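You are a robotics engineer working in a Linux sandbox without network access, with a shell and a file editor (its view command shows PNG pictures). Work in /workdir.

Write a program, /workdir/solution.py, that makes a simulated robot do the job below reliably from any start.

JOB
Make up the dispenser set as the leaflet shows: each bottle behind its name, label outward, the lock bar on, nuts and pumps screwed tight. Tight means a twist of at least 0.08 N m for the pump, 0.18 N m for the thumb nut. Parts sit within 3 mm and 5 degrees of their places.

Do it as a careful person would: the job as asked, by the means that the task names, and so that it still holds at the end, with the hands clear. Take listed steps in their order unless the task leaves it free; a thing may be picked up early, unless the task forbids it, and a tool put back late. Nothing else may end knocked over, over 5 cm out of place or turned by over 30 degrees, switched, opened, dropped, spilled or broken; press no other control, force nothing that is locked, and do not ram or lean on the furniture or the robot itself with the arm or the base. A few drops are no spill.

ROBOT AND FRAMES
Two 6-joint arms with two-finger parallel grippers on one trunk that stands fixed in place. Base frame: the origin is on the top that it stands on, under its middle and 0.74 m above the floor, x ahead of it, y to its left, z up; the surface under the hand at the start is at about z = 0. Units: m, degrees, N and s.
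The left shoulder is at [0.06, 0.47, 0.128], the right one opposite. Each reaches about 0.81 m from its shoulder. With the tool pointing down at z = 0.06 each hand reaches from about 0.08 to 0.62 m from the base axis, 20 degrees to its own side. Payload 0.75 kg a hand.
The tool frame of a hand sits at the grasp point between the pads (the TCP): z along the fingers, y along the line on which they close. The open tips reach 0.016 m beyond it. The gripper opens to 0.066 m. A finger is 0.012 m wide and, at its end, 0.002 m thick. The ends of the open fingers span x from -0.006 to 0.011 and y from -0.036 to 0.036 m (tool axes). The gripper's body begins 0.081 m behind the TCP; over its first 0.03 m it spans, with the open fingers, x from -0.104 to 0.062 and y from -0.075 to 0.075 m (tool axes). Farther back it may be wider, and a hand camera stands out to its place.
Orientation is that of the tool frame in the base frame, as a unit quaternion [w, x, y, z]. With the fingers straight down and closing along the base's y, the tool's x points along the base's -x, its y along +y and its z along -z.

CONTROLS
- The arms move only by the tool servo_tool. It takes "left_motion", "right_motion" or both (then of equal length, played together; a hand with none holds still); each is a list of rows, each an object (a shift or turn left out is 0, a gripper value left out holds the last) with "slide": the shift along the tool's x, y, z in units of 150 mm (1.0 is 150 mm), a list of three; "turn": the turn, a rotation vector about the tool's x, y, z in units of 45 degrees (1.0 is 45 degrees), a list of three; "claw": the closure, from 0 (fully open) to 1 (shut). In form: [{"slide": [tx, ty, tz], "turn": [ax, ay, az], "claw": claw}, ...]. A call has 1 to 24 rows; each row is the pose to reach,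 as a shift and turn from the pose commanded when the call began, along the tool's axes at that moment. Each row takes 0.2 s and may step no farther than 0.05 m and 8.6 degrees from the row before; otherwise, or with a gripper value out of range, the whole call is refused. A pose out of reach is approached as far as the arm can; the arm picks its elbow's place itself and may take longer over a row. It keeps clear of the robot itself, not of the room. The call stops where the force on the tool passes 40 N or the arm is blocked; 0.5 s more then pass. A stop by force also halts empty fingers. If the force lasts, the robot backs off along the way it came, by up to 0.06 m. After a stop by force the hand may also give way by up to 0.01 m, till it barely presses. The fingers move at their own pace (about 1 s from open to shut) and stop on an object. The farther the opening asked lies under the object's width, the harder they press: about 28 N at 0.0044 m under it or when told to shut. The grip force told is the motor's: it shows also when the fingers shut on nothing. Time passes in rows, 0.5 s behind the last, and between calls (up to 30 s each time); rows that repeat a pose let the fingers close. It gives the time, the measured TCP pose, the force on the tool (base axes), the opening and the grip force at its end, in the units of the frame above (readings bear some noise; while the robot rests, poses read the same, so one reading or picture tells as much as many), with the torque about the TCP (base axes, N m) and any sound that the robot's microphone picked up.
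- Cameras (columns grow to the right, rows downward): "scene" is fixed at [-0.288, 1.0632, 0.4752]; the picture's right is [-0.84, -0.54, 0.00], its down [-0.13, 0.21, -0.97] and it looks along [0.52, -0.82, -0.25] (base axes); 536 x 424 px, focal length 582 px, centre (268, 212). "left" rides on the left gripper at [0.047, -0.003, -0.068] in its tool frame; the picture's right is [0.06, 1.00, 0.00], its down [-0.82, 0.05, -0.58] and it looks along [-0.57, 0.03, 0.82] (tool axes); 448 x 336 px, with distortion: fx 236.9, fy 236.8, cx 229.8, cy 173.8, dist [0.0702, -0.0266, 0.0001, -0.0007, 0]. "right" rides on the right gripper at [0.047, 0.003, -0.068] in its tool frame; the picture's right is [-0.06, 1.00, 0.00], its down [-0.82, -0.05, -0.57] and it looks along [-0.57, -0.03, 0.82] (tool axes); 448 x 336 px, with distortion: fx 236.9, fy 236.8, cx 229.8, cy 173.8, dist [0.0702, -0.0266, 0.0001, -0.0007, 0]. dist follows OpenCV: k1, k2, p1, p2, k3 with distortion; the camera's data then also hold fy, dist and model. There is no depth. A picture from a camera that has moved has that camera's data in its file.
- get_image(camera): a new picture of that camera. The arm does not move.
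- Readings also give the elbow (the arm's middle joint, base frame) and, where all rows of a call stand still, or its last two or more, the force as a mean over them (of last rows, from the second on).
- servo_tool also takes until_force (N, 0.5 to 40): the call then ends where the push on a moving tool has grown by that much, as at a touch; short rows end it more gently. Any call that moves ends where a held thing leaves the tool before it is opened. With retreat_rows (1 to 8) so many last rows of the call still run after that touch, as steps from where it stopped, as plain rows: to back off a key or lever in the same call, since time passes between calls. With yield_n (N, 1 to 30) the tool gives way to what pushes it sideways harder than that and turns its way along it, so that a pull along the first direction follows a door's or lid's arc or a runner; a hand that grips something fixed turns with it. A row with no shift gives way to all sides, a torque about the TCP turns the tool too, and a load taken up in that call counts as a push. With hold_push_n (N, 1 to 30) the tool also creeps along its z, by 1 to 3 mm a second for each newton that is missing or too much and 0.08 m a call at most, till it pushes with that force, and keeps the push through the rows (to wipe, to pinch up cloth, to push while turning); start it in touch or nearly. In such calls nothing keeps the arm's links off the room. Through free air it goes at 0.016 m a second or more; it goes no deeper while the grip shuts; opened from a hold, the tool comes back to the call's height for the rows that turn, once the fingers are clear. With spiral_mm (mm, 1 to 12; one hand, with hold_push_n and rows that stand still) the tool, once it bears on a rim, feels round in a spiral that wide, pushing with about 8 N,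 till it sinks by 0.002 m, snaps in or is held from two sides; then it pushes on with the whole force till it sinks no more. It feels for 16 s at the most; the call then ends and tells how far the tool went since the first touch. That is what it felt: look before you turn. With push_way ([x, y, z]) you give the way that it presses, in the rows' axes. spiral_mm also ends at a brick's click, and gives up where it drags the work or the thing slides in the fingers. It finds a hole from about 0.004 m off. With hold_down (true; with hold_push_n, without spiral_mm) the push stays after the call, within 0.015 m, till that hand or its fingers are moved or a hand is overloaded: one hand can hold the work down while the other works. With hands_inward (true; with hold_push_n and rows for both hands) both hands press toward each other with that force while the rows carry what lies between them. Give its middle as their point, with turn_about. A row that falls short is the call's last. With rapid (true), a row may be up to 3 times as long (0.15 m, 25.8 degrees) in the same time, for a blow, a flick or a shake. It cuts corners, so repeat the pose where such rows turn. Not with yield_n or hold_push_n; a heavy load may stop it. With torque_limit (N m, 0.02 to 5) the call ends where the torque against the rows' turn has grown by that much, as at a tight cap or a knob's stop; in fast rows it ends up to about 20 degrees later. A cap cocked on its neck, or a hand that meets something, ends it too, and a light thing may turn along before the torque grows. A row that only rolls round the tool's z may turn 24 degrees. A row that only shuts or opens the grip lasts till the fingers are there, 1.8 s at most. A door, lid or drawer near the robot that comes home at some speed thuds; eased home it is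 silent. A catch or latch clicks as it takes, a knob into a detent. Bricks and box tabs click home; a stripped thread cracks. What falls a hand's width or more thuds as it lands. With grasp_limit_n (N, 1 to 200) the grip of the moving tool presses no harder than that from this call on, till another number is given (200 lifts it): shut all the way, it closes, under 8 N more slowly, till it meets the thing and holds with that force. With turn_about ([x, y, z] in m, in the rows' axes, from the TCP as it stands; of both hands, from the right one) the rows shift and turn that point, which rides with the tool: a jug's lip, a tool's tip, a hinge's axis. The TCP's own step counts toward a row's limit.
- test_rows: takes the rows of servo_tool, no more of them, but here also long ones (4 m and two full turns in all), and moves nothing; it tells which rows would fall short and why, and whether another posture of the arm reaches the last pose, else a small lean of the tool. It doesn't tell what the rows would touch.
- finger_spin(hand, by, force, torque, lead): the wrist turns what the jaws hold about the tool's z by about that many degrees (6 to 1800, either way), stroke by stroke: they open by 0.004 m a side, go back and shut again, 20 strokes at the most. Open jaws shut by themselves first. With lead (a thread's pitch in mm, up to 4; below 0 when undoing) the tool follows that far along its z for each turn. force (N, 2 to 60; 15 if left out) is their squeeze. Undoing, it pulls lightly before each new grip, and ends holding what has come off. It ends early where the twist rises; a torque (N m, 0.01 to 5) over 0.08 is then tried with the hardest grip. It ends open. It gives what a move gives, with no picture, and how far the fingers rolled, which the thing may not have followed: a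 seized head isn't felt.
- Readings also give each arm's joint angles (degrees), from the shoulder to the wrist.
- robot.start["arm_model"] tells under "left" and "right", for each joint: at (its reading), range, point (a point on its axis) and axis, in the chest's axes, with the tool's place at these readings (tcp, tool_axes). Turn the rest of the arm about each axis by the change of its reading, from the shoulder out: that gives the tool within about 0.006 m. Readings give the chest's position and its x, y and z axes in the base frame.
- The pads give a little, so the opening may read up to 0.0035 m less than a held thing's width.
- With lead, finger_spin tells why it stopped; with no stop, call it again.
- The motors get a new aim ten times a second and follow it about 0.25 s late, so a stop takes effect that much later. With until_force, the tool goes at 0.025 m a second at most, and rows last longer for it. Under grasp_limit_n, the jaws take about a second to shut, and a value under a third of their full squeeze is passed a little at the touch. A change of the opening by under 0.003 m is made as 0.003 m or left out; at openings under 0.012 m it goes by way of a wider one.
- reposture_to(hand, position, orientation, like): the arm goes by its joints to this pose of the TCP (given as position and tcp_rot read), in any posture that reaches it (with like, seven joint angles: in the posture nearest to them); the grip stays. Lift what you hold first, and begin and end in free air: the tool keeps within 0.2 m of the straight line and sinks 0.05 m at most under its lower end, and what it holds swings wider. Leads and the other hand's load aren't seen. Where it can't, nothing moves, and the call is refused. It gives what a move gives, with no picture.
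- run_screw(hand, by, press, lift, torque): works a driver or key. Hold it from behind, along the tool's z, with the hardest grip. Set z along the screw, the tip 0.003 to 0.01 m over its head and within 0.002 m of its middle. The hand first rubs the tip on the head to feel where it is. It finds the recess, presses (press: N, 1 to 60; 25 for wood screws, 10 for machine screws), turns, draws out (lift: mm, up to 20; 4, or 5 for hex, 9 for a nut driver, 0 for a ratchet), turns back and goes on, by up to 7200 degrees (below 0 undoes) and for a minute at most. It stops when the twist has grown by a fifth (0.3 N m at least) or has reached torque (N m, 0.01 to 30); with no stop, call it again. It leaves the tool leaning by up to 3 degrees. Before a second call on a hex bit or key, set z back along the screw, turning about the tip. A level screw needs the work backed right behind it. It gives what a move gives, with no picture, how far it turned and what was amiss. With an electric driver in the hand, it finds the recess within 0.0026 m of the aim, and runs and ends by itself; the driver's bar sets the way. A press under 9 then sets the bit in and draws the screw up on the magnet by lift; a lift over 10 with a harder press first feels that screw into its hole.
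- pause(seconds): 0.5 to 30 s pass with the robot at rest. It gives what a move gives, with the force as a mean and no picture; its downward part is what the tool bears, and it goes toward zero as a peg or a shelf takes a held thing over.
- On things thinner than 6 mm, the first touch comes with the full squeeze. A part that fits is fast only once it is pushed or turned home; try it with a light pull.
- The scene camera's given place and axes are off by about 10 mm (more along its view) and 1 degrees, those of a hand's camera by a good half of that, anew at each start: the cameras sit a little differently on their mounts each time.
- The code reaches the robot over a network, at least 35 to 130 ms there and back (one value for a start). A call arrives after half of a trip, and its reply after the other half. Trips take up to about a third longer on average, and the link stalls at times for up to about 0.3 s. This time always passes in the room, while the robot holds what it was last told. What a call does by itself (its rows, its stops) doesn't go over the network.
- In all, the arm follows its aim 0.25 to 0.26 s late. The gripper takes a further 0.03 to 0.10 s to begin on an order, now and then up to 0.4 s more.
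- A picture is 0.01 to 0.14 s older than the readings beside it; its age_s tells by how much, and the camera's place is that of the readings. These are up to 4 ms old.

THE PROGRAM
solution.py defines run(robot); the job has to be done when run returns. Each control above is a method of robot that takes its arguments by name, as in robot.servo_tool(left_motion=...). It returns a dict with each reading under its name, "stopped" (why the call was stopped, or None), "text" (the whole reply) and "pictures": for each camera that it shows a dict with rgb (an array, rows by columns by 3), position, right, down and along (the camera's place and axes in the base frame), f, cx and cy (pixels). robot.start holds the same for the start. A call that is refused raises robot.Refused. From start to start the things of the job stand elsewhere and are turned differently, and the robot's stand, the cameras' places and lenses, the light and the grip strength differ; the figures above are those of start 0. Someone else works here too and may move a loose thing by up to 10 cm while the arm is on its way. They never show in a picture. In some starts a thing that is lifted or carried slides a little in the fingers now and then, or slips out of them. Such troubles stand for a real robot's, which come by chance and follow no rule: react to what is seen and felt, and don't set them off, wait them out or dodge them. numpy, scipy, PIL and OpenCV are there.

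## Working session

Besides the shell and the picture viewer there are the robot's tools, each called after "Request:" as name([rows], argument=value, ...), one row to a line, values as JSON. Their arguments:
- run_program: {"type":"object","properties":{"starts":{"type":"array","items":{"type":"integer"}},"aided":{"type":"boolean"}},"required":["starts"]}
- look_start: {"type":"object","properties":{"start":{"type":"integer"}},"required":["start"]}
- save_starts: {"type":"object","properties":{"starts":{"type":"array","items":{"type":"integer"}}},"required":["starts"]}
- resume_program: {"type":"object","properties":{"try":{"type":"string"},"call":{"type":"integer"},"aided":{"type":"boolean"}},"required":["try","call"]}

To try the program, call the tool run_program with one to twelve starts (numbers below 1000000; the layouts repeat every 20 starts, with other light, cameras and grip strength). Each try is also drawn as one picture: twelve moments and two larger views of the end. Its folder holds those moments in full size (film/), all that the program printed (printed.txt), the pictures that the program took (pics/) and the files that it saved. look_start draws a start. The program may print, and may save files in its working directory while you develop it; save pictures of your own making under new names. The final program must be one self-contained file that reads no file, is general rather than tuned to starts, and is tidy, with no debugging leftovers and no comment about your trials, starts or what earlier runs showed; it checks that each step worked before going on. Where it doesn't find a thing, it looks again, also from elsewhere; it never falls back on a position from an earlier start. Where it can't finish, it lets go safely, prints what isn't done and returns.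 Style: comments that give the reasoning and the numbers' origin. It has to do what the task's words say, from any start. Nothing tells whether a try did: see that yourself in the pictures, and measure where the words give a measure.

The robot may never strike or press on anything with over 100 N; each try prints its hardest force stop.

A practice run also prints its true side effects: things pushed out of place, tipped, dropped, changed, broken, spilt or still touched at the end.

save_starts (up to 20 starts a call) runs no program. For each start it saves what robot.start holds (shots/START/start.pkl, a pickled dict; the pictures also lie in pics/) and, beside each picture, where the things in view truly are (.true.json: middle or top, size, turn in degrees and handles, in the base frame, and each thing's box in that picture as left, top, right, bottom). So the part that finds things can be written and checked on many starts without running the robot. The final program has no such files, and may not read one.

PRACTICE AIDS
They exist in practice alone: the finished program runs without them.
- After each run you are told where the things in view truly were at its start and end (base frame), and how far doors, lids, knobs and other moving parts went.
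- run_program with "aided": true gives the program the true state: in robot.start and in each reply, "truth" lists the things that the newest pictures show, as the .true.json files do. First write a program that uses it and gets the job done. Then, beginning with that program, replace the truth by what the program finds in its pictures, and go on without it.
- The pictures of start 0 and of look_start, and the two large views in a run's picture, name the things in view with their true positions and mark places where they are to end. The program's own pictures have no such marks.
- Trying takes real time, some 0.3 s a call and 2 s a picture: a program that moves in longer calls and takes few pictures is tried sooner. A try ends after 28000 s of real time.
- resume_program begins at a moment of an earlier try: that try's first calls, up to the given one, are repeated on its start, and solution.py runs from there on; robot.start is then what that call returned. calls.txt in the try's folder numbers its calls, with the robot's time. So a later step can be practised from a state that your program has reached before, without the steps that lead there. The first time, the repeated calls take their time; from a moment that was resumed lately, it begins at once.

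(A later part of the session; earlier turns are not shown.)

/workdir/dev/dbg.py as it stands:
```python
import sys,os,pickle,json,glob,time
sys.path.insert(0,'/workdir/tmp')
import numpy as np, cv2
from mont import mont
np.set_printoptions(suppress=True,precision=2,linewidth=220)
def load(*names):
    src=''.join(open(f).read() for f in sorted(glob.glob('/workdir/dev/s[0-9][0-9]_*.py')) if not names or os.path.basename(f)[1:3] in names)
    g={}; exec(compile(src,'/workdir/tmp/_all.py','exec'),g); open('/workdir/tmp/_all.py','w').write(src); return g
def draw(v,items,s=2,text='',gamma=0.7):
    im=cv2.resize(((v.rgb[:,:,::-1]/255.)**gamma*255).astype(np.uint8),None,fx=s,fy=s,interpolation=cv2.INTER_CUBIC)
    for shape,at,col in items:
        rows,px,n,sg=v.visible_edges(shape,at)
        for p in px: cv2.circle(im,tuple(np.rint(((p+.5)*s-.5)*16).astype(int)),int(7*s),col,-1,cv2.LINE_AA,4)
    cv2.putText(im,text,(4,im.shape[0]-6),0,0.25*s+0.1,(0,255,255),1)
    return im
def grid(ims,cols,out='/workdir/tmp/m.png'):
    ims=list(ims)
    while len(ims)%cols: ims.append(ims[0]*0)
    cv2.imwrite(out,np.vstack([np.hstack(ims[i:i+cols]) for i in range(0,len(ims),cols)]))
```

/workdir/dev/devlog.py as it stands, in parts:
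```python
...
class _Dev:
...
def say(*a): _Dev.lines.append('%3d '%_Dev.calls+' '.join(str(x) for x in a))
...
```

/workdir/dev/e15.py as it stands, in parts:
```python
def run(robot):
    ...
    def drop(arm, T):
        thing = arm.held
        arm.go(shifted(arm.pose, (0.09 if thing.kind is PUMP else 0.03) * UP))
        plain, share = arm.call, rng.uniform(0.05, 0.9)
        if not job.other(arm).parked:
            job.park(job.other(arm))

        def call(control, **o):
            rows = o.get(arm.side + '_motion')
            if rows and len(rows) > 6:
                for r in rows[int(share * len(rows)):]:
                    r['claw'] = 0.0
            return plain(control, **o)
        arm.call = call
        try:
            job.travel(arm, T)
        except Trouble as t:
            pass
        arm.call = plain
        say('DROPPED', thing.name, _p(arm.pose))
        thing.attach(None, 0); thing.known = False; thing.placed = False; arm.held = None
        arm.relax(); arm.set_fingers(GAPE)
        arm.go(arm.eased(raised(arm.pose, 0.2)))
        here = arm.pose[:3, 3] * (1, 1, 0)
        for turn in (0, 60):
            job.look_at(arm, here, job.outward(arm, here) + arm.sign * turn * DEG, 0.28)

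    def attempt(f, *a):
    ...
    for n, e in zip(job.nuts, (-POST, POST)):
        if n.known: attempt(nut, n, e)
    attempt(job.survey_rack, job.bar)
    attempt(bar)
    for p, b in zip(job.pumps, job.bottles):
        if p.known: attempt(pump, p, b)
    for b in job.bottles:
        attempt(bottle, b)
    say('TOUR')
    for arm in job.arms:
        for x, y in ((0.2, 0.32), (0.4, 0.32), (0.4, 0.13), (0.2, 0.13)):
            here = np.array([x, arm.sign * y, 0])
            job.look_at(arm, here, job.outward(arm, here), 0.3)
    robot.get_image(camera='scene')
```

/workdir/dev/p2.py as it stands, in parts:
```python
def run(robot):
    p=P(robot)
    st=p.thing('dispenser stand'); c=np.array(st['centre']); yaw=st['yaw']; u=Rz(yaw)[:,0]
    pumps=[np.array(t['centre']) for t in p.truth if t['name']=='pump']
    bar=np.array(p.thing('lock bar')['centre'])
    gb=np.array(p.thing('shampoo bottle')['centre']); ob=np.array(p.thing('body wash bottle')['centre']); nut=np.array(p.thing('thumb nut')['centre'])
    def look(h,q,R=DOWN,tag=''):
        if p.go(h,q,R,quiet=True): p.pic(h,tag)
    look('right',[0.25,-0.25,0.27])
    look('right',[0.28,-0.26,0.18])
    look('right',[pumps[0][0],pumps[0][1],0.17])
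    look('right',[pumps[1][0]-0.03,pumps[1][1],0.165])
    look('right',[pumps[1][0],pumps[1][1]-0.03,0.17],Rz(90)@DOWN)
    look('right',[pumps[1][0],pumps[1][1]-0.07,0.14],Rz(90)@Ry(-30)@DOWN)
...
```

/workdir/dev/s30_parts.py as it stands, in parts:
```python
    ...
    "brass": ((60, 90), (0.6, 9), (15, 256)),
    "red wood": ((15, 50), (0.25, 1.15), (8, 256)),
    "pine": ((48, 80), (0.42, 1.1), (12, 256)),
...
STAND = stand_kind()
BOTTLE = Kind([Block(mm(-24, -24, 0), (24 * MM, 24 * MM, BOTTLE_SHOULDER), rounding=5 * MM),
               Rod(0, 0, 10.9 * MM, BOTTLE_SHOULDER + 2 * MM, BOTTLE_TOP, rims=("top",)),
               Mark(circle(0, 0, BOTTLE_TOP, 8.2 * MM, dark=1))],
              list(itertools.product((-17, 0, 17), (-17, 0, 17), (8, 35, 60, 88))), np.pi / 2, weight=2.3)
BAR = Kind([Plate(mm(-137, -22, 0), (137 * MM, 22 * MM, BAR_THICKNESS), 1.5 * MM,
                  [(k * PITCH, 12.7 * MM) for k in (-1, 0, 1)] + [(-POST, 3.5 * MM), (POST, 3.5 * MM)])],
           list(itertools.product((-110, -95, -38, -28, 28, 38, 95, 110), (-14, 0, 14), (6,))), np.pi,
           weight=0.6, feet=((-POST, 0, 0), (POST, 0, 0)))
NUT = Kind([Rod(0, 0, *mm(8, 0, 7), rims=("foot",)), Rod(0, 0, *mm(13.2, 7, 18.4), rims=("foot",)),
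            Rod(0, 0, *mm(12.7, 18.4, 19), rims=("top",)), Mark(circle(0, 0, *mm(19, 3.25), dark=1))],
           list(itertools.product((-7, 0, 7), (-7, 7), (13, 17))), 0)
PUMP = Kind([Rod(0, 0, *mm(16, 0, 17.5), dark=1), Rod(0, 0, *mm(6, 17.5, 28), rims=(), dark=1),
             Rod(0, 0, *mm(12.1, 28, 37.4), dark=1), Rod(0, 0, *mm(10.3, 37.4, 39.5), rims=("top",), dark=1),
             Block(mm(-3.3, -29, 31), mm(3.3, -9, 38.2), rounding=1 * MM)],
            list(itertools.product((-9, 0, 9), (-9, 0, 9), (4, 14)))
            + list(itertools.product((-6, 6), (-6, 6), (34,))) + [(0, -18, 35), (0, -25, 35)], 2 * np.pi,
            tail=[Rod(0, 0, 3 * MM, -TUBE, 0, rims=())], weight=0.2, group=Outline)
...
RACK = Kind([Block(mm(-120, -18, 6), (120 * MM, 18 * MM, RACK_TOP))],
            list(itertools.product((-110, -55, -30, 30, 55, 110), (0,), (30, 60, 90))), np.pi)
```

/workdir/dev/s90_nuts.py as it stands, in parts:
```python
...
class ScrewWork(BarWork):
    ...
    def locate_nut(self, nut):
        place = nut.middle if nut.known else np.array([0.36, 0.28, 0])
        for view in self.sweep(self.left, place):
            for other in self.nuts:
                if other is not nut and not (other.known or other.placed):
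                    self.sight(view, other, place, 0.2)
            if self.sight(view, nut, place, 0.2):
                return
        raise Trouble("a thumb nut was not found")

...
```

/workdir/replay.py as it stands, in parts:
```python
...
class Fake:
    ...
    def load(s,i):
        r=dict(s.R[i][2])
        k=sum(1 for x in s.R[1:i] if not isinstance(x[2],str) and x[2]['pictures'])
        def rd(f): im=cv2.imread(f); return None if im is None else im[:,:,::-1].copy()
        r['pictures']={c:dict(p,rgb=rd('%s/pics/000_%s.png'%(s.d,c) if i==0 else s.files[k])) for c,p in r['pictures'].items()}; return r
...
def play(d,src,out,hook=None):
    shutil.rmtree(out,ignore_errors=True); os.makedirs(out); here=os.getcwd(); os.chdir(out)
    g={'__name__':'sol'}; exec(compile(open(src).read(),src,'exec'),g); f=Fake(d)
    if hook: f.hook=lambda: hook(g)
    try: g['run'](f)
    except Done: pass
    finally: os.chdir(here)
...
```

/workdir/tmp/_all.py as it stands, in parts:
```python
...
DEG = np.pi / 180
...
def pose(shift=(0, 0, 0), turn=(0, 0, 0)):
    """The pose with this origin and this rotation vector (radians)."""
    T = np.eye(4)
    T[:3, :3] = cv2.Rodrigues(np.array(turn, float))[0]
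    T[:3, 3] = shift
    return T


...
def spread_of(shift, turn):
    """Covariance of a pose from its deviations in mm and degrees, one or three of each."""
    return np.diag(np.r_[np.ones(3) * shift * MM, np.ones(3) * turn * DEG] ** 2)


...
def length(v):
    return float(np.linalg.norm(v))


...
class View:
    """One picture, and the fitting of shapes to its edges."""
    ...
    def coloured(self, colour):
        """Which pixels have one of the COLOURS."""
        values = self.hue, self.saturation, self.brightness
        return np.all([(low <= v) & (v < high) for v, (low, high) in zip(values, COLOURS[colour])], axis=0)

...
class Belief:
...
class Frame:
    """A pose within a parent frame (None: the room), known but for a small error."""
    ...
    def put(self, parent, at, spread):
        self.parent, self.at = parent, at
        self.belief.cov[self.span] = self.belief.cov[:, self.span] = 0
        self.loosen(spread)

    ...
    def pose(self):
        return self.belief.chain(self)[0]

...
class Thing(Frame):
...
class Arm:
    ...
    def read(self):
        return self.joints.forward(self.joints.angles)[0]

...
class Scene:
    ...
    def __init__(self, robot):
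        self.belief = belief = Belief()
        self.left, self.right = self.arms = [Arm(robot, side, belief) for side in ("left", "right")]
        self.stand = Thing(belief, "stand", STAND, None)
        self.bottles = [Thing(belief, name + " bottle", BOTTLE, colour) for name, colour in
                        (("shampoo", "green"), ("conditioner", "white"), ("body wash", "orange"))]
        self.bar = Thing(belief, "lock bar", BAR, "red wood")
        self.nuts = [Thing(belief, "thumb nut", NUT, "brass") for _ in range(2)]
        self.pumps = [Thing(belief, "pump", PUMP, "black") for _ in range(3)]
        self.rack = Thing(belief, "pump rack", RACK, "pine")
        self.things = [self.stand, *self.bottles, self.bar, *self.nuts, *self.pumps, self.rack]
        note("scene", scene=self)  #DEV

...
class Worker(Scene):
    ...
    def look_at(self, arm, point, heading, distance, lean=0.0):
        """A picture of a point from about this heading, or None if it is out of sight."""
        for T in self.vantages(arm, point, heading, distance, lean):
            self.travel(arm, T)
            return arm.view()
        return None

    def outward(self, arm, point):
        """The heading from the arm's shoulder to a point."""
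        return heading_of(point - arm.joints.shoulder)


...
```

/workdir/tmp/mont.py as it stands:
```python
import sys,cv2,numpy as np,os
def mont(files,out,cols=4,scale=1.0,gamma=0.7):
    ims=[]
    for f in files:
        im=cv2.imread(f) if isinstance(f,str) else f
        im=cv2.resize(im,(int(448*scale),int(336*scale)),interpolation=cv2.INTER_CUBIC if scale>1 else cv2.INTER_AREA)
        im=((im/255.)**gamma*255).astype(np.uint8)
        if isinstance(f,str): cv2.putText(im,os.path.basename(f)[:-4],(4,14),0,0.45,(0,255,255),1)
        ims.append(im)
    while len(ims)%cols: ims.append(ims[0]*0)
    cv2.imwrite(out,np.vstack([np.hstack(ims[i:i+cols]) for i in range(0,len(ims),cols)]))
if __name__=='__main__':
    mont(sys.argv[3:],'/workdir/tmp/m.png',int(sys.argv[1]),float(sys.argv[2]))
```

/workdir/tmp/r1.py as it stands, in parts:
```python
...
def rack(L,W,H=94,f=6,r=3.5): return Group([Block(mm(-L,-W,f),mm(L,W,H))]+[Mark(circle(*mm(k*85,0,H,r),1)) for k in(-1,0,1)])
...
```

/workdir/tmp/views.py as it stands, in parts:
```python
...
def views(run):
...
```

View /workdir/tmp/m.png

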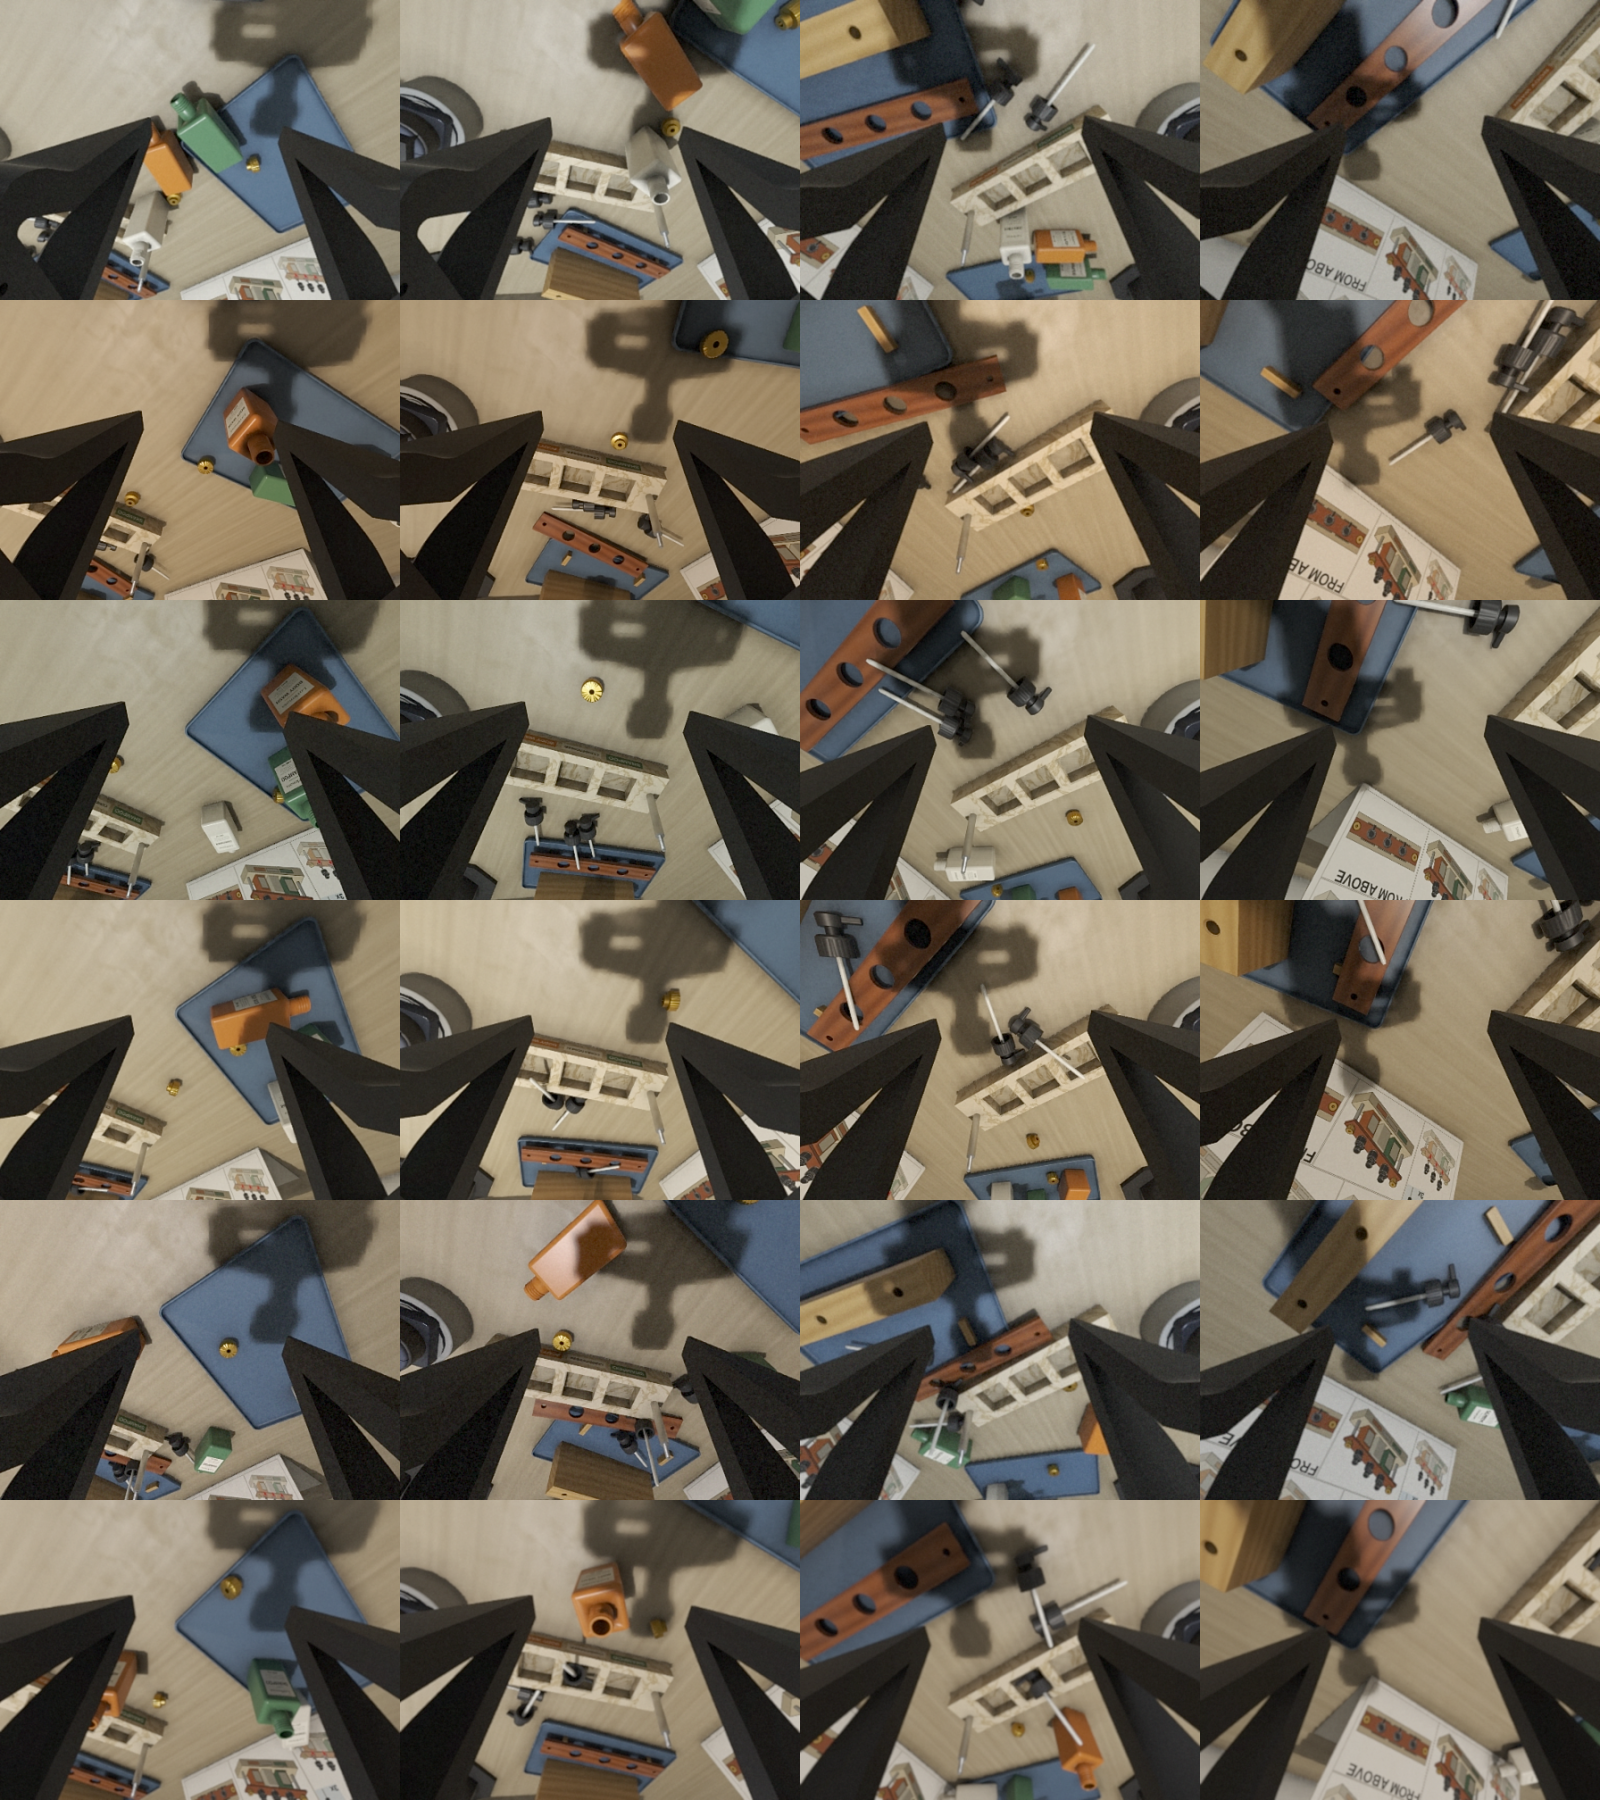

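```bash
cd /workdir; python3 - <<'E'
import glob,re,numpy as np
for f in sorted(glob.glob('runs/0[1-4]*/dev.txt')):
    if '047_' in f: continue
    out=[];cur=None;n=0
    for l in open(f):
        if 'gripped' in l: cur=[]
        m=re.match(r'\s*(\d+)\s+[lr] OK  ([a-z ]+?) r0.*in hand \[(.*)\]',l)
        if m and cur is not None:
            cur.append(np.array(m[3].split(),float))
            if len(cur)==1: n+=1
            if len(cur) in(2,3):
                d=cur[-1]-cur[-2]
                if np.abs(d[:3]).max()>2 or np.abs(d[3:]).max()>2.5: out.append('%s %s %s'%(m[1],m[2].split()[-1],d.round(1)))
        if 'CALL' in l and 'left the tool' in l: out.append(l.split()[0]+' LOST')
    if out: print(f.split('/')[1],n,out)
E
```

```text
017_start1 3 ['97 bottle [-4.5 -1.4 -1.1 -0.8  2.8 -1.1]']
017_start19 3 ['129 bottle [-1.1  0.2 -2.7  0.6  0.5 -0.1]']
023_start3 4 ['183 bar [-2.5 -0.1 -0.6 -0.9 -0.9  0. ]']
029_start9 0 ['402 LOST']
041_start3 4 ['308 LOST']
044_start3 3 ['279 LOST', '303 LOST', '440 LOST']
045_start3 5 ['295 LOST', '414 LOST']
046_start100 6 ['131 bottle [-7.1 -0.3  1.8 -2.1  1.7 -0.6]', '134 bottle [ 6.8  1.4  0.   3.3 -2.   0.4]']
046_start101 9 ['125 bottle [-7.9  0.7  0.5  0.3  3.9 -0.1]']
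046_start102 6 ['203 bar [ 1.000e-01  0.000e+00 -1.000e-01  6.000e-01 -2.000e-01 -3.599e+02]']
046_start105 5 ['228 LOST']
046_start107 9 ['55 LOST', '77 bottle [ 0.   0.4 -5.7  0.1  0.3  0.3]']
```

```bash
cd /workdir; cat replay.py
```

```text
"""python3 replay.py RUN_DIR : runs solution.py against the recorded replies (in tmp/replay)."""
import sys,os,io,pickle,glob,shutil,numpy as np,cv2
class Done(BaseException): pass
class Fake:
    class Refused(Exception): pass
    hook=None
    def __init__(s,d):
        s.d=d; s.R=pickle.load(open(d+'/log.pkl','rb'))['replies']; s.i=0
        s.files=sorted((f for f in glob.glob(s.d+'/pics/*.png') if not os.path.basename(f).startswith('000_')),key=lambda f:int(os.path.basename(f).split('_')[0]))
        s.files=s.files[len(s.files)-sum(1 for x in s.R[1:] if not isinstance(x[2],str) and x[2]['pictures']):]
        s.start=s.load(0)
    def load(s,i):
        r=dict(s.R[i][2])
        k=sum(1 for x in s.R[1:i] if not isinstance(x[2],str) and x[2]['pictures'])
        def rd(f): im=cv2.imread(f); return None if im is None else im[:,:,::-1].copy()
        r['pictures']={c:dict(p,rgb=rd('%s/pics/000_%s.png'%(s.d,c) if i==0 else s.files[k])) for c,p in r['pictures'].items()}; return r
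    def __getattr__(s,name):
        def call(**k):
            s.i+=1
            if s.hook: s.hook()
            if s.i>=len(s.R) or s.R[s.i][0]!=name: print('diverged at',s.i,name); raise Done()
            if isinstance(s.R[s.i][2],str): raise s.Refused(s.R[s.i][2])
            return s.load(s.i)
        return call
def play(d,src,out,hook=None):
    shutil.rmtree(out,ignore_errors=True); os.makedirs(out); here=os.getcwd(); os.chdir(out)
    g={'__name__':'sol'}; exec(compile(open(src).read(),src,'exec'),g); f=Fake(d)
    if hook: f.hook=lambda: hook(g)
    try: g['run'](f)
    except Done: pass
    finally: os.chdir(here)
def state_at(d,n):
    buf=io.BytesIO()
    def hook(g):
        if g['_Dev'].calls<n: return
        names={id(v):k for k,v in g.items() if isinstance(v,g['Kind']) or isinstance(v,type) and v.__module__=='sol'}
        class P(pickle.Pickler):
            def persistent_id(s,o): return 'robot' if isinstance(o,g['_Recorder']) else 'none' if isinstance(o,g['View']) else names.get(id(o))
        P(buf).dump(g['_Dev'].scene); raise Done()
    play(d,d+'/solution.py','/workdir/tmp/replay_state',hook); assert buf.tell(); return buf.getvalue()
if __name__=='__main__':
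    play(os.path.abspath(sys.argv[1]),'/workdir/solution.py','/workdir/tmp/replay'+(sys.argv[2] if len(sys.argv)>2 else ''))
```

```bash
cd /workdir; cp solution.py tmp/sol047.py; ls runs/047_start1/solution.py; cat > tmp/mkds.py <<'E'
import sys; sys.path.insert(0,'/workdir')
import replay,pickle,numpy as np,os
s=sys.argv[1]; d='/workdir/runs/047_start'+s
out=[]; state=dict(n=0,drop=None,left=0)
def hook(g):
    D=g['_Dev']; job=D.scene
    drops=[l for l in D.lines if 'DROPPED' in l or 'TOUR' in l]
    if len(drops)>state['n']:
        state['n']=len(drops); state['drop']=drops[-1]; state['left']=99 if 'TOUR' in drops[-1] else 2
    if D.views and state['left'] and D.views[0].call==D.calls-1 and D.views[0].call>int(state['drop'].split()[0]):
        v=D.views[0]; state['left']-=1; r=D.replies[-1][2]
        out.append(dict(start=s,call=v.call,drop=state['drop'],side=v.arm.side,pose=v.pose,free=v.free,rgb=v.rgb.astype(np.uint8),pic=r['pictures'][v.arm.side],truth=r.get('truth'),stand=job.stand.pose,rack=job.rack.pose if job.rack.known else None))
replay.play(d,d+'/solution.py','/workdir/tmp/replay_'+s,hook)
pickle.dump(out,open('/workdir/tmp/ds_%s.pkl'%s,'wb')); print(s,len(out))
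E
(for s in 1 3 4; do python3 tmp/mkds.py $s; done) & (for s in 8 9 10; do python3 tmp/mkds.py $s; done); wait; rm -rf tmp/replay_[0-9]*; python3 - <<'E'
import pickle
d=pickle.load(open('/workdir/tmp/ds_1.pkl','rb'))
print([ (x['call'],x['drop'].split()[1:3]) for x in d][:8]); print(d[0]['truth'][:3])
E
```

```text
runs/047_start1/solution.py
1 25
8 25
9 25
3 25
4 25
10 25
[(72, ['DROPPED', 'thumb']), (74, ['DROPPED', 'thumb']), (90, ['DROPPED', 'thumb']), (92, ['DROPPED', 'thumb']), (108, ['DROPPED', 'lock']), (110, ['DROPPED', 'lock']), (129, ['DROPPED', 'pump']), (131, ['DROPPED', 'pump'])]
[{'name': 'dispenser stand', 'centre': [0.22, 0.0, 0.064], 'size': [0.274, 0.08, 0.128], 'yaw': 11.0, 'tilt': 0, 'foot_top_z': [0.0, 0.128]}, {'name': 'shampoo bottle', 'centre': [0.38, 0.36, 0.068], 'size': [0.048, 0.048, 0.123], 'yaw': -92.0, 'tilt': 0, 'foot_top_z': [0.006, 0.129]}, {'name': 'conditioner bottle', 'centre': [0.48, 0.356, 0.068], 'size': [0.048, 0.048, 0.123], 'yaw': -92.0, 'tilt': 0, 'foot_top_z': [0.006, 0.129]}]
```

```bash
cd /workdir; cat > tmp/ds.py <<'E'
import sys; sys.path.insert(0,'/workdir/dev')
from dbg import *
G=load(); G['note']=lambda *a,**k: (G.__setitem__('last',k) if a[0]=='fit' else None)
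globals().update({k:v for k,v in G.items() if k not in('draw','grid','load')})
def data(starts=(1,3,4,8,9,10)):
    return [x for s in starts for x in pickle.load(open('/workdir/tmp/ds_%d.pkl'%s,'rb'))]
class FakeArm: held=None
def scene(x):
    S=G['Job'].__new__(G['Job']); b=S.belief=Belief(); a=FakeArm(); S.arms=[a]
    a.camera=Frame(b,None,x['pose'],spread_of(2,.5))
    S.stand=Thing(b,'stand',STAND,None); S.stand.put(None,x['stand'],spread_of(1,.3)); S.stand.known=True
    S.rack=Thing(b,'rack',RACK,'pine')
    if x['rack'] is not None: S.rack.put(None,x['rack'],spread_of(2,.3)); S.rack.known=True
    S.things=[S.stand,S.rack]
    v=View(dict(x['pic'],rgb=x['rgb'])); v.free=x['free']; v.arm=a; v.pose=x['pose']
    return S,v
KINDS={'shampoo bottle':(BOTTLE,'green'),'conditioner bottle':(BOTTLE,'white'),'body wash bottle':(BOTTLE,'orange'),'lock bar':(BAR,'red wood'),'thumb nut':(NUT,'brass'),'pump':(PUMP,'black')}
E
cat > tmp/q1.py <<'E'
from ds import *
D=[x for x in data() if 'DROPPED' in x['drop']]
sel=[x for x in D if 'pump' in x['drop']][::6]+[x for x in D if 'conditioner' in x['drop']][::2]+[x for x in D if 'thumb' in x['drop']][2::4]+[x for x in D if 'lock' in x['drop']][::2]
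ims=[]
for x in sel:
    S,v=scene(x); name=[n for n in KINDS if n in x['drop']][0]
    im=((v.rgb[:,:,::-1]/255)**.7*255).astype(np.uint8); m=v.coloured(KINDS[name][1])&v.free
    im[m]=im[m]*.5+(127,0,127); ims.append(im[:240:,30:-30])
grid([cv2.resize(i,None,fx=.68,fy=.68,interpolation=cv2.INTER_AREA) for i in ims],6)
E
cd tmp; python3 q1.py
```

```text
(no output)
```

View /workdir/tmp/m.png

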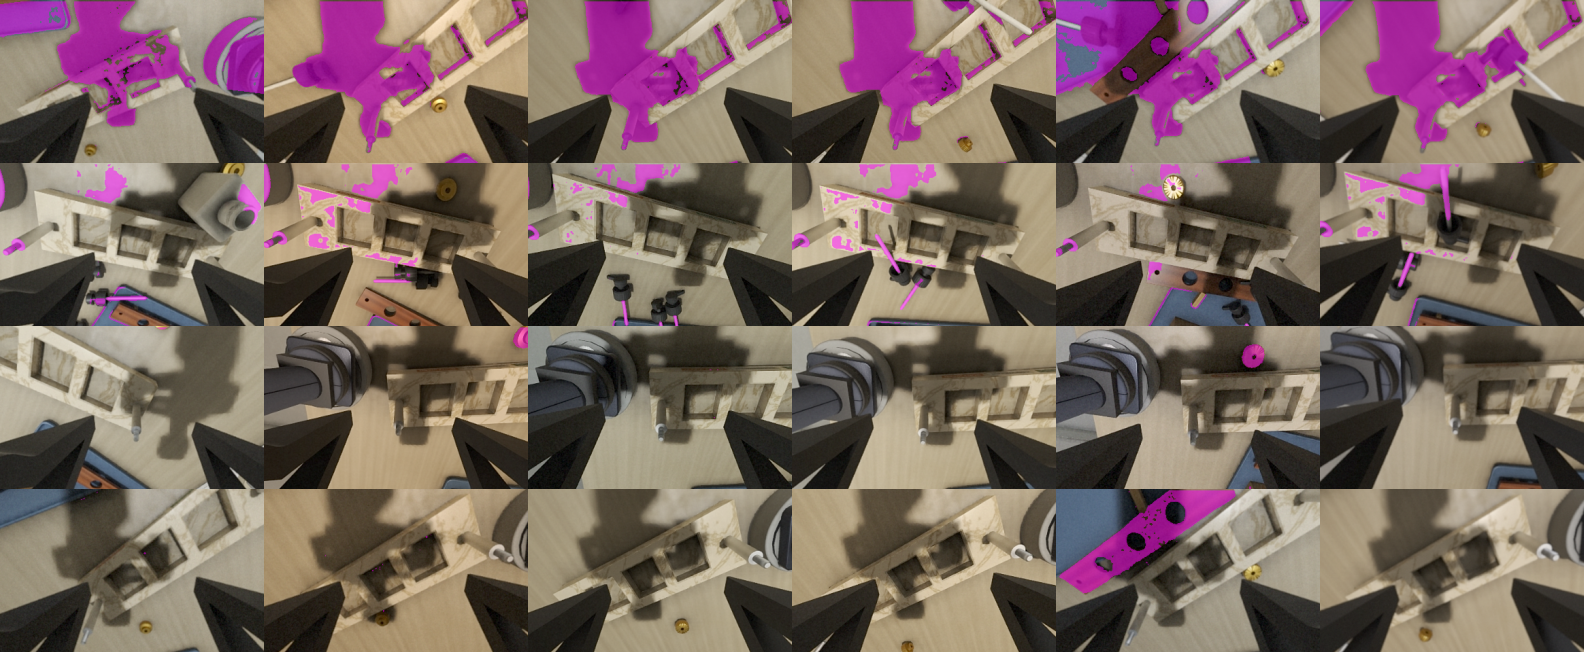

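```bash
cd /workdir; python3 - <<'E'
s=open('dev/e15.py').read()
s=s.replace('''        here = arm.pose[:3, 3] * (1, 1, 0)
        for turn in (0, 60):
            job.look_at(arm, here, job.outward(arm, here) + arm.sign * turn * DEG, 0.28)
''','')
s=s[:s.index("    say('TOUR')")]+'''    items, data = [], []
    def keep(v, item):
        r = _Dev.replies[-1][2]
        for t in r.get('truth') or []:
            if t['name'].split()[-1] in ('bottle', 'bar', 'pump', 'nut') and all(t['name'] != u['name'] or length(np.subtract(t['centre'], u['centre'])) > 0.01 for u in items):
                items.append(t)
        data.append(dict(call=v.call, item=item, side=v.arm.side, pose=v.pose, free=np.packbits(v.free), rgb=cv2.imencode('.png', v.rgb.astype(np.uint8))[1], pic=r['pictures'][v.arm.side], truth=r.get('truth'), stand=job.stand.pose, rack=job.rack.pose if job.rack.known else None))
    for arm in job.arms:
        for x, y in ((0.22, 0.3), (0.4, 0.3), (0.4, 0.13), (0.2, 0.13)):
            here = np.array([x, arm.sign * y, 0])
            v = job.look_at(arm, here, job.outward(arm, here), 0.32)
            if v: keep(v, None)
    for t in sorted(items, key=lambda t: t['centre'][1]):
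        arm = job.left if t['centre'][1] > 0 else job.right
        for turn, dist, off in ((0, 0.28, 0.04), (60, 0.28, 0.04), (-40, 0.18, 0.01)):
            here = np.array(t['centre']) + rng.uniform(-off, off, 3) * (1, 1, 0)
            try:
                v = job.look_at(arm, here, job.outward(arm, here) + arm.sign * turn * DEG, dist)
            except Trouble:
                continue
            if v: keep(v, t)
    pickle.dump(data, open('ds.pkl', 'wb'))
'''
open('dev/e15.py','w').write(s)
E
python3 build.py dev/e15.py
```

```text
2217 lines
```

Request:
run_program(starts=[101,102,105,106,13,14], aided=true)

```text
start 101: the program ran to its end; ended at 459 s after 303 calls; force stops 0; side effects: soap bar was dropped, not set down; soap shampoo was dropped, not set down; soap nut0 was dropped, not set down; soap conditioner was dropped, not set down; picture: runs/048_start101/film.png
truly, at the start (base frame, m): dispenser stand middle [0.319, 0.011, 0.064], turned -6.0 degrees; shampoo bottle middle [0.38, 0.36, 0.068], turned -92.0 degrees; conditioner bottle middle [0.48, 0.356, 0.068], turned -92.0 degrees; body wash bottle middle [0.28, 0.364, 0.068], turned -92.0 degrees; lock bar middle [0.377, -0.172, 0.024], turned -8.0 degrees; pump middle [0.274, -0.249, 0.074], turned -98.0 degrees; pump middle [0.358, -0.26, 0.074], turned -98.0 degrees; pump middle [0.443, -0.271, 0.074], turned -98.0 degrees; thumb nut middle [0.327, 0.277, 0.016], turned -2.0 degrees; thumb nut middle [0.427, 0.273, 0.016], turned -2.0 degrees; blue pump tray middle [0.371, -0.216, 0.047], turned -98.0 degrees; blue bottle tray middle [0.379, 0.325, 0.007], turned -92.0 degrees; dispenser leaflet middle [0.684, 0.057, 0.133], turned -91.0 degrees
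truly, at the end (base frame, m): dispenser stand middle [0.222, 0.004, 0.064], turned 13.0 degrees; shampoo bottle middle [0.346, 0.289, 0.068], turned -66.0 degrees; conditioner bottle middle [0.285, 0.082, 0.051], turned 13.0 degrees; body wash bottle middle [0.278, 0.365, 0.068], turned -92.0 degrees; lock bar middle [0.324, -0.111, 0.018], turned -1.0 degrees; pump middle [0.228, -0.046, 0.019], turned -29.0 degrees; pump middle [0.359, -0.26, 0.074], turned -97.0 degrees; pump middle [0.118, -0.211, 0.013], turned 129.0 degrees; thumb nut middle [0.397, 0.246, 0.016], turned -63.0 degrees; thumb nut middle [0.424, 0.275, 0.016], turned -5.0 degrees; blue bottle tray middle [0.379, 0.325, 0.007], turned -92.0 degrees; blue pump tray middle [0.371, -0.216, 0.047], turned -98.0 degrees; divider middle [0.185, 0.643, 0.044], turned -90.0 degrees; spindle middle [0.295, 0.69, 0.056], turned 0.0 degrees; divider middle [0.185, 0.691, 0.044], turned -90.0 degrees; spindle holder middle [0.295, 0.715, 0.011], turned -90.0 degrees

start 102: the program crashed; ended at 282 s after 132 calls; force stops 0; side effects: none; picture: runs/048_start102/film.png
truly, at the start (base frame, m): dispenser stand middle [0.334, 0.048, 0.064], turned 0.0 degrees; shampoo bottle middle [0.345, 0.354, 0.068], turned -80.0 degrees; conditioner bottle middle [0.443, 0.37, 0.068], turned -80.0 degrees; body wash bottle middle [0.246, 0.337, 0.068], turned -80.0 degrees; lock bar middle [0.37, -0.178, 0.024], turned -7.0 degrees; pump middle [0.268, -0.256, 0.074], turned -97.0 degrees; pump middle [0.353, -0.267, 0.074], turned -97.0 degrees; pump middle [0.437, -0.277, 0.074], turned -97.0 degrees; thumb nut middle [0.31, 0.261, 0.016], turned 10.0 degrees; thumb nut middle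 [0.408, 0.278, 0.016], turned 10.0 degrees; blue pump tray middle [0.365, -0.223, 0.047], turned -97.0 degrees; blue bottle tray middle [0.35, 0.319, 0.007], turned -80.0 degrees; dispenser leaflet middle [0.698, -0.009, 0.133], turned -83.0 degrees
truly, at the end (base frame, m): dispenser stand middle [0.226, 0.01, 0.064], turned 15.0 degrees; shampoo bottle middle [0.345, 0.354, 0.068], turned -80.0 degrees; conditioner bottle middle [0.443, 0.37, 0.068], turned -80.0 degrees; body wash bottle middle [0.246, 0.337, 0.068], turned -80.0 degrees; lock bar middle [0.37, -0.178, 0.024], turned -7.0 degrees; pump middle [0.268, -0.256, 0.074], turned -97.0 degrees; pump middle [0.353, -0.267, 0.074], turned -97.0 degrees; pump middle [0.437, -0.277, 0.074], turned -97.0 degrees; thumb nut middle [0.31, 0.261, 0.016], turned 10.0 degrees; blue bottle tray middle [0.35, 0.319, 0.007], turned -80.0 degrees; blue pump tray middle [0.365, -0.223, 0.047], turned -97.0 degrees; spindle middle [0.295, 0.64, 0.056], turned 0.0 degrees; divider middle [0.185, 0.643, 0.044], turned -90.0 degrees; spindle middle [0.295, 0.69, 0.056], turned 0.0 degrees; divider middle [0.185, 0.691, 0.044], turned -90.0 degrees
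Traceback (most recent call last):
  File "solution.py", line 2207, in run
    try: _run(_Recorder(robot))
         ~~~~^^^^^^^^^^^^^^^^^^
  File "solution.py", line 2052, in run
    job.persist(*s[1:])
    ~~~~~~~~~~~^^^^^^^^
  File "solution.py", line 2006, in persist
    raise problem
  File "solution.py", line 2002, in persist
    return step(*details)
  File "solution.py", line 1641, in read_names
    raise Trouble("the names on the stand were not found")
<run_path>.Trouble: the names on the stand were not found

start 105: the program ran to its end; ended at 407 s after 277 calls; force stops 0; side effects: soap conditioner was dropped, not set down; soap nut0 was dropped, not set down; soap body was dropped, not set down; soap bar was dropped, not set down; soap nut1 was dropped, not set down; soap shampoo was dropped, not set down; picture: runs/048_start105/film.png
truly, at the start (base frame, m): dispenser stand middle [0.327, 0.06, 0.064], turned 169.0 degrees; shampoo bottle middle [0.361, 0.368, 0.068], turned -97.0 degrees; conditioner bottle middle [0.46, 0.357, 0.068], turned -97.0 degrees; body wash bottle middle [0.261, 0.38, 0.068], turned -97.0 degrees; lock bar middle [0.371, -0.197, 0.024], turned -8.0 degrees; pump middle [0.268, -0.273, 0.074], turned -98.0 degrees; pump middle [0.352, -0.285, 0.074], turned -98.0 degrees; pump middle [0.436, -0.297, 0.074], turned -98.0 degrees; thumb nut middle [0.301, 0.29, 0.016], turned -7.0 degrees; thumb nut middle [0.4, 0.278, 0.016], turned -7.0 degrees; blue bottle tray middle [0.357, 0.334, 0.007], turned -97.0 degrees; blue pump tray middle [0.365, -0.241, 0.047], turned -98.0 degrees; dispenser leaflet middle [0.673, -0.012, 0.133], turned -93.0 degrees; spindle middle [0.295, 0.64, 0.056], turned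 0.0 degrees
truly, at the end (base frame, m): dispenser stand middle [0.23, -0.003, 0.064], turned -169.0 degrees; shampoo bottle middle [0.436, 0.308, 0.03], turned -106.0 degrees; conditioner bottle middle [0.393, 0.262, 0.071], turned -110.0 degrees; body wash bottle middle [0.24, 0.292, 0.068], turned -113.0 degrees; lock bar middle [0.3, -0.087, 0.004], turned -2.0 degrees; pump middle [0.213, -0.128, 0.026], turned -103.0 degrees; pump middle [0.353, -0.285, 0.074], turned -98.0 degrees; pump middle [0.286, -0.208, 0.02], turned -94.0 degrees; thumb nut middle [0.318, 0.328, 0.016], turned -52.0 degrees; thumb nut middle [0.292, 0.173, 0.01], turned -32.0 degrees; blue bottle tray middle [0.357, 0.334, 0.007], turned -97.0 degrees; blue pump tray middle [0.364, -0.242, 0.047], turned -98.0 degrees; spindle middle [0.295, 0.64, 0.056], turned 0.0 degrees; spindle holder middle [0.295, 0.715, 0.011], turned -90.0 degrees

start 106: the program ran to its end; ended at 420 s after 269 calls; force stops 0; side effects: soap shampoo was dropped, not set down; soap nut1 was dropped, not set down; soap body was dropped, not set down; soap conditioner was dropped, not set down; soap bar was dropped, not set down; picture: runs/048_start106/film.png
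truly, at the start (base frame, m): dispenser stand middle [0.381, 0.096, 0.064], turned 20.0 degrees; shampoo bottle middle [0.381, 0.37, 0.068], turned -102.0 degrees; conditioner bottle middle [0.479, 0.349, 0.068], turned -102.0 degrees; body wash bottle middle [0.283, 0.391, 0.068], turned -102.0 degrees; lock bar middle [0.375, -0.207, 0.024], turned -2.0 degrees; pump middle [0.28, -0.293, 0.074], turned -92.0 degrees; pump middle [0.365, -0.297, 0.074], turned -92.0 degrees; pump middle [0.45, -0.3, 0.074], turned -92.0 degrees; thumb nut middle [0.315, 0.297, 0.016], turned -12.0 degrees; thumb nut middle [0.412, 0.276, 0.016], turned -12.0 degrees; blue pump tray middle [0.373, -0.252, 0.047], turned -92.0 degrees; blue bottle tray middle [0.374, 0.336, 0.007], turned -102.0 degrees; dispenser leaflet middle [0.674, 0.136, 0.133], turned -92.0 degrees
truly, at the end (base frame, m): dispenser stand middle [0.222, -0.002, 0.064], turned 10.0 degrees; shampoo bottle middle [0.372, 0.373, 0.068], turned -104.0 degrees; conditioner bottle middle [0.476, 0.35, 0.068], turned -102.0 degrees; body wash bottle middle [0.291, 0.109, 0.062], turned -18.0 degrees; lock bar middle [0.282, -0.083, 0.004], turned 3.0 degrees; pump middle [0.279, -0.293, 0.074], turned -93.0 degrees; pump middle [0.364, -0.297, 0.074], turned -93.0 degrees; pump middle [0.341, -0.153, 0.019], turned -69.0 degrees; thumb nut middle [0.395, 0.292, 0.016], turned -11.0 degrees; thumb nut middle [0.381, 0.252, 0.016], turned -20.0 degrees; blue bottle tray middle [0.374, 0.336, 0.007], turned -102.0 degrees; blue pump tray middle [0.373, -0.252, 0.047], turned -93.0 degrees; spindle middle [0.295, 0.64, 0.056], turned 0.0 degrees; spindle middle [0.295, 0.69, 0.056], turned 0.0 degrees; divider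 middle [0.185, 0.643, 0.044], turned -90.0 degrees; spindle holder middle [0.295, 0.715, 0.011], turned -90.0 degrees

start 13: the program ran to its end; ended at 441 s after 295 calls; force stops 0; side effects: none; picture: runs/048_start13/film.png
truly, at the start (base frame, m): dispenser stand middle [0.312, 0.069, 0.064], turned 39.0 degrees; shampoo bottle middle [0.367, 0.349, 0.068], turned -93.0 degrees; conditioner bottle middle [0.467, 0.344, 0.068], turned -93.0 degrees; body wash bottle middle [0.267, 0.353, 0.068], turned -93.0 degrees; lock bar middle [0.346, -0.184, 0.024], turned 8.0 degrees; pump middle [0.268, -0.286, 0.074], turned -82.0 degrees; pump middle [0.352, -0.274, 0.074], turned -82.0 degrees; pump middle [0.436, -0.263, 0.074], turned -82.0 degrees; thumb nut middle [0.313, 0.266, 0.016], turned -3.0 degrees; thumb nut middle [0.413, 0.262, 0.016], turned -3.0 degrees; blue pump tray middle [0.352, -0.229, 0.047], turned -82.0 degrees; blue bottle tray middle [0.365, 0.314, 0.007], turned -93.0 degrees; dispenser leaflet middle [0.697, -0.014, 0.133], turned -104.0 degrees
truly, at the end (base frame, m): dispenser stand middle [0.22, 0.003, 0.064], turned 10.0 degrees; shampoo bottle middle [0.367, 0.347, 0.068], turned -92.0 degrees; conditioner bottle middle [0.466, 0.331, 0.068], turned -95.0 degrees; body wash bottle middle [0.265, 0.353, 0.068], turned -91.0 degrees; lock bar middle [0.295, -0.102, 0.004], turned 10.0 degrees; pump middle [0.146, -0.128, 0.013], turned -46.0 degrees; pump middle [0.377, -0.177, 0.021], turned -14.0 degrees; pump middle [0.324, -0.151, 0.025], turned 88.0 degrees; thumb nut middle [0.31, 0.267, 0.016], turned -1.0 degrees; thumb nut middle [0.412, 0.263, 0.016], turned -5.0 degrees; blue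 bottle tray middle [0.365, 0.314, 0.007], turned -93.0 degrees; blue pump tray middle [0.352, -0.229, 0.047], turned -82.0 degrees

start 14: the program ran to its end; ended at 431 s after 281 calls; force stops 0; side effects: soap body was dropped, not set down; soap nut1 was dropped, not set down; soap bar was dropped, not set down; soap conditioner was dropped, not set down; soap nut0 was dropped, not set down; picture: runs/048_start14/film.png
truly, at the start (base frame, m): dispenser stand middle [0.323, -0.001, 0.064], turned -33.0 degrees; shampoo bottle middle [0.341, 0.388, 0.068], turned -89.0 degrees; conditioner bottle middle [0.441, 0.39, 0.068], turned -89.0 degrees; body wash bottle middle [0.241, 0.387, 0.068], turned -89.0 degrees; lock bar middle [0.372, -0.184, 0.024], turned 0.0 degrees; pump middle [0.28, -0.274, 0.074], turned -90.0 degrees; pump middle [0.365, -0.274, 0.074], turned -90.0 degrees; thumb nut middle [0.292, 0.303, 0.016], turned 1.0 degrees; thumb nut middle [0.392, 0.304, 0.016], turned 1.0 degrees; blue pump tray middle [0.372, -0.229, 0.047], turned -90.0 degrees; blue bottle tray middle [0.341, 0.354, 0.007], turned -89.0 degrees; dispenser leaflet middle [0.69, 0.081, 0.133], turned -83.0 degrees
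truly, at the end (base frame, m): dispenser stand middle [0.224, 0.0, 0.064], turned 12.0 degrees; shampoo bottle middle [0.339, 0.388, 0.068], turned -91.0 degrees; conditioner bottle middle [0.363, 0.279, 0.072], turned -58.0 degrees; body wash bottle middle [0.242, 0.35, 0.068], turned -77.0 degrees; lock bar middle [0.309, -0.101, 0.004], turned 3.0 degrees; pump middle [0.28, -0.275, 0.074], turned -91.0 degrees; pump middle [0.222, -0.02, 0.048], turned 23.0 degrees; pump middle [0.325, -0.052, 0.016], turned -87.0 degrees; thumb nut middle [0.319, 0.149, 0.01], turned -17.0 degrees; thumb nut middle [0.237, 0.135, 0.01], turned -28.0 degrees; blue bottle tray middle [0.341, 0.353, 0.007], turned -89.0 degrees; blue pump tray middle [0.372, -0.229, 0.047], turned -90.0 degrees
```

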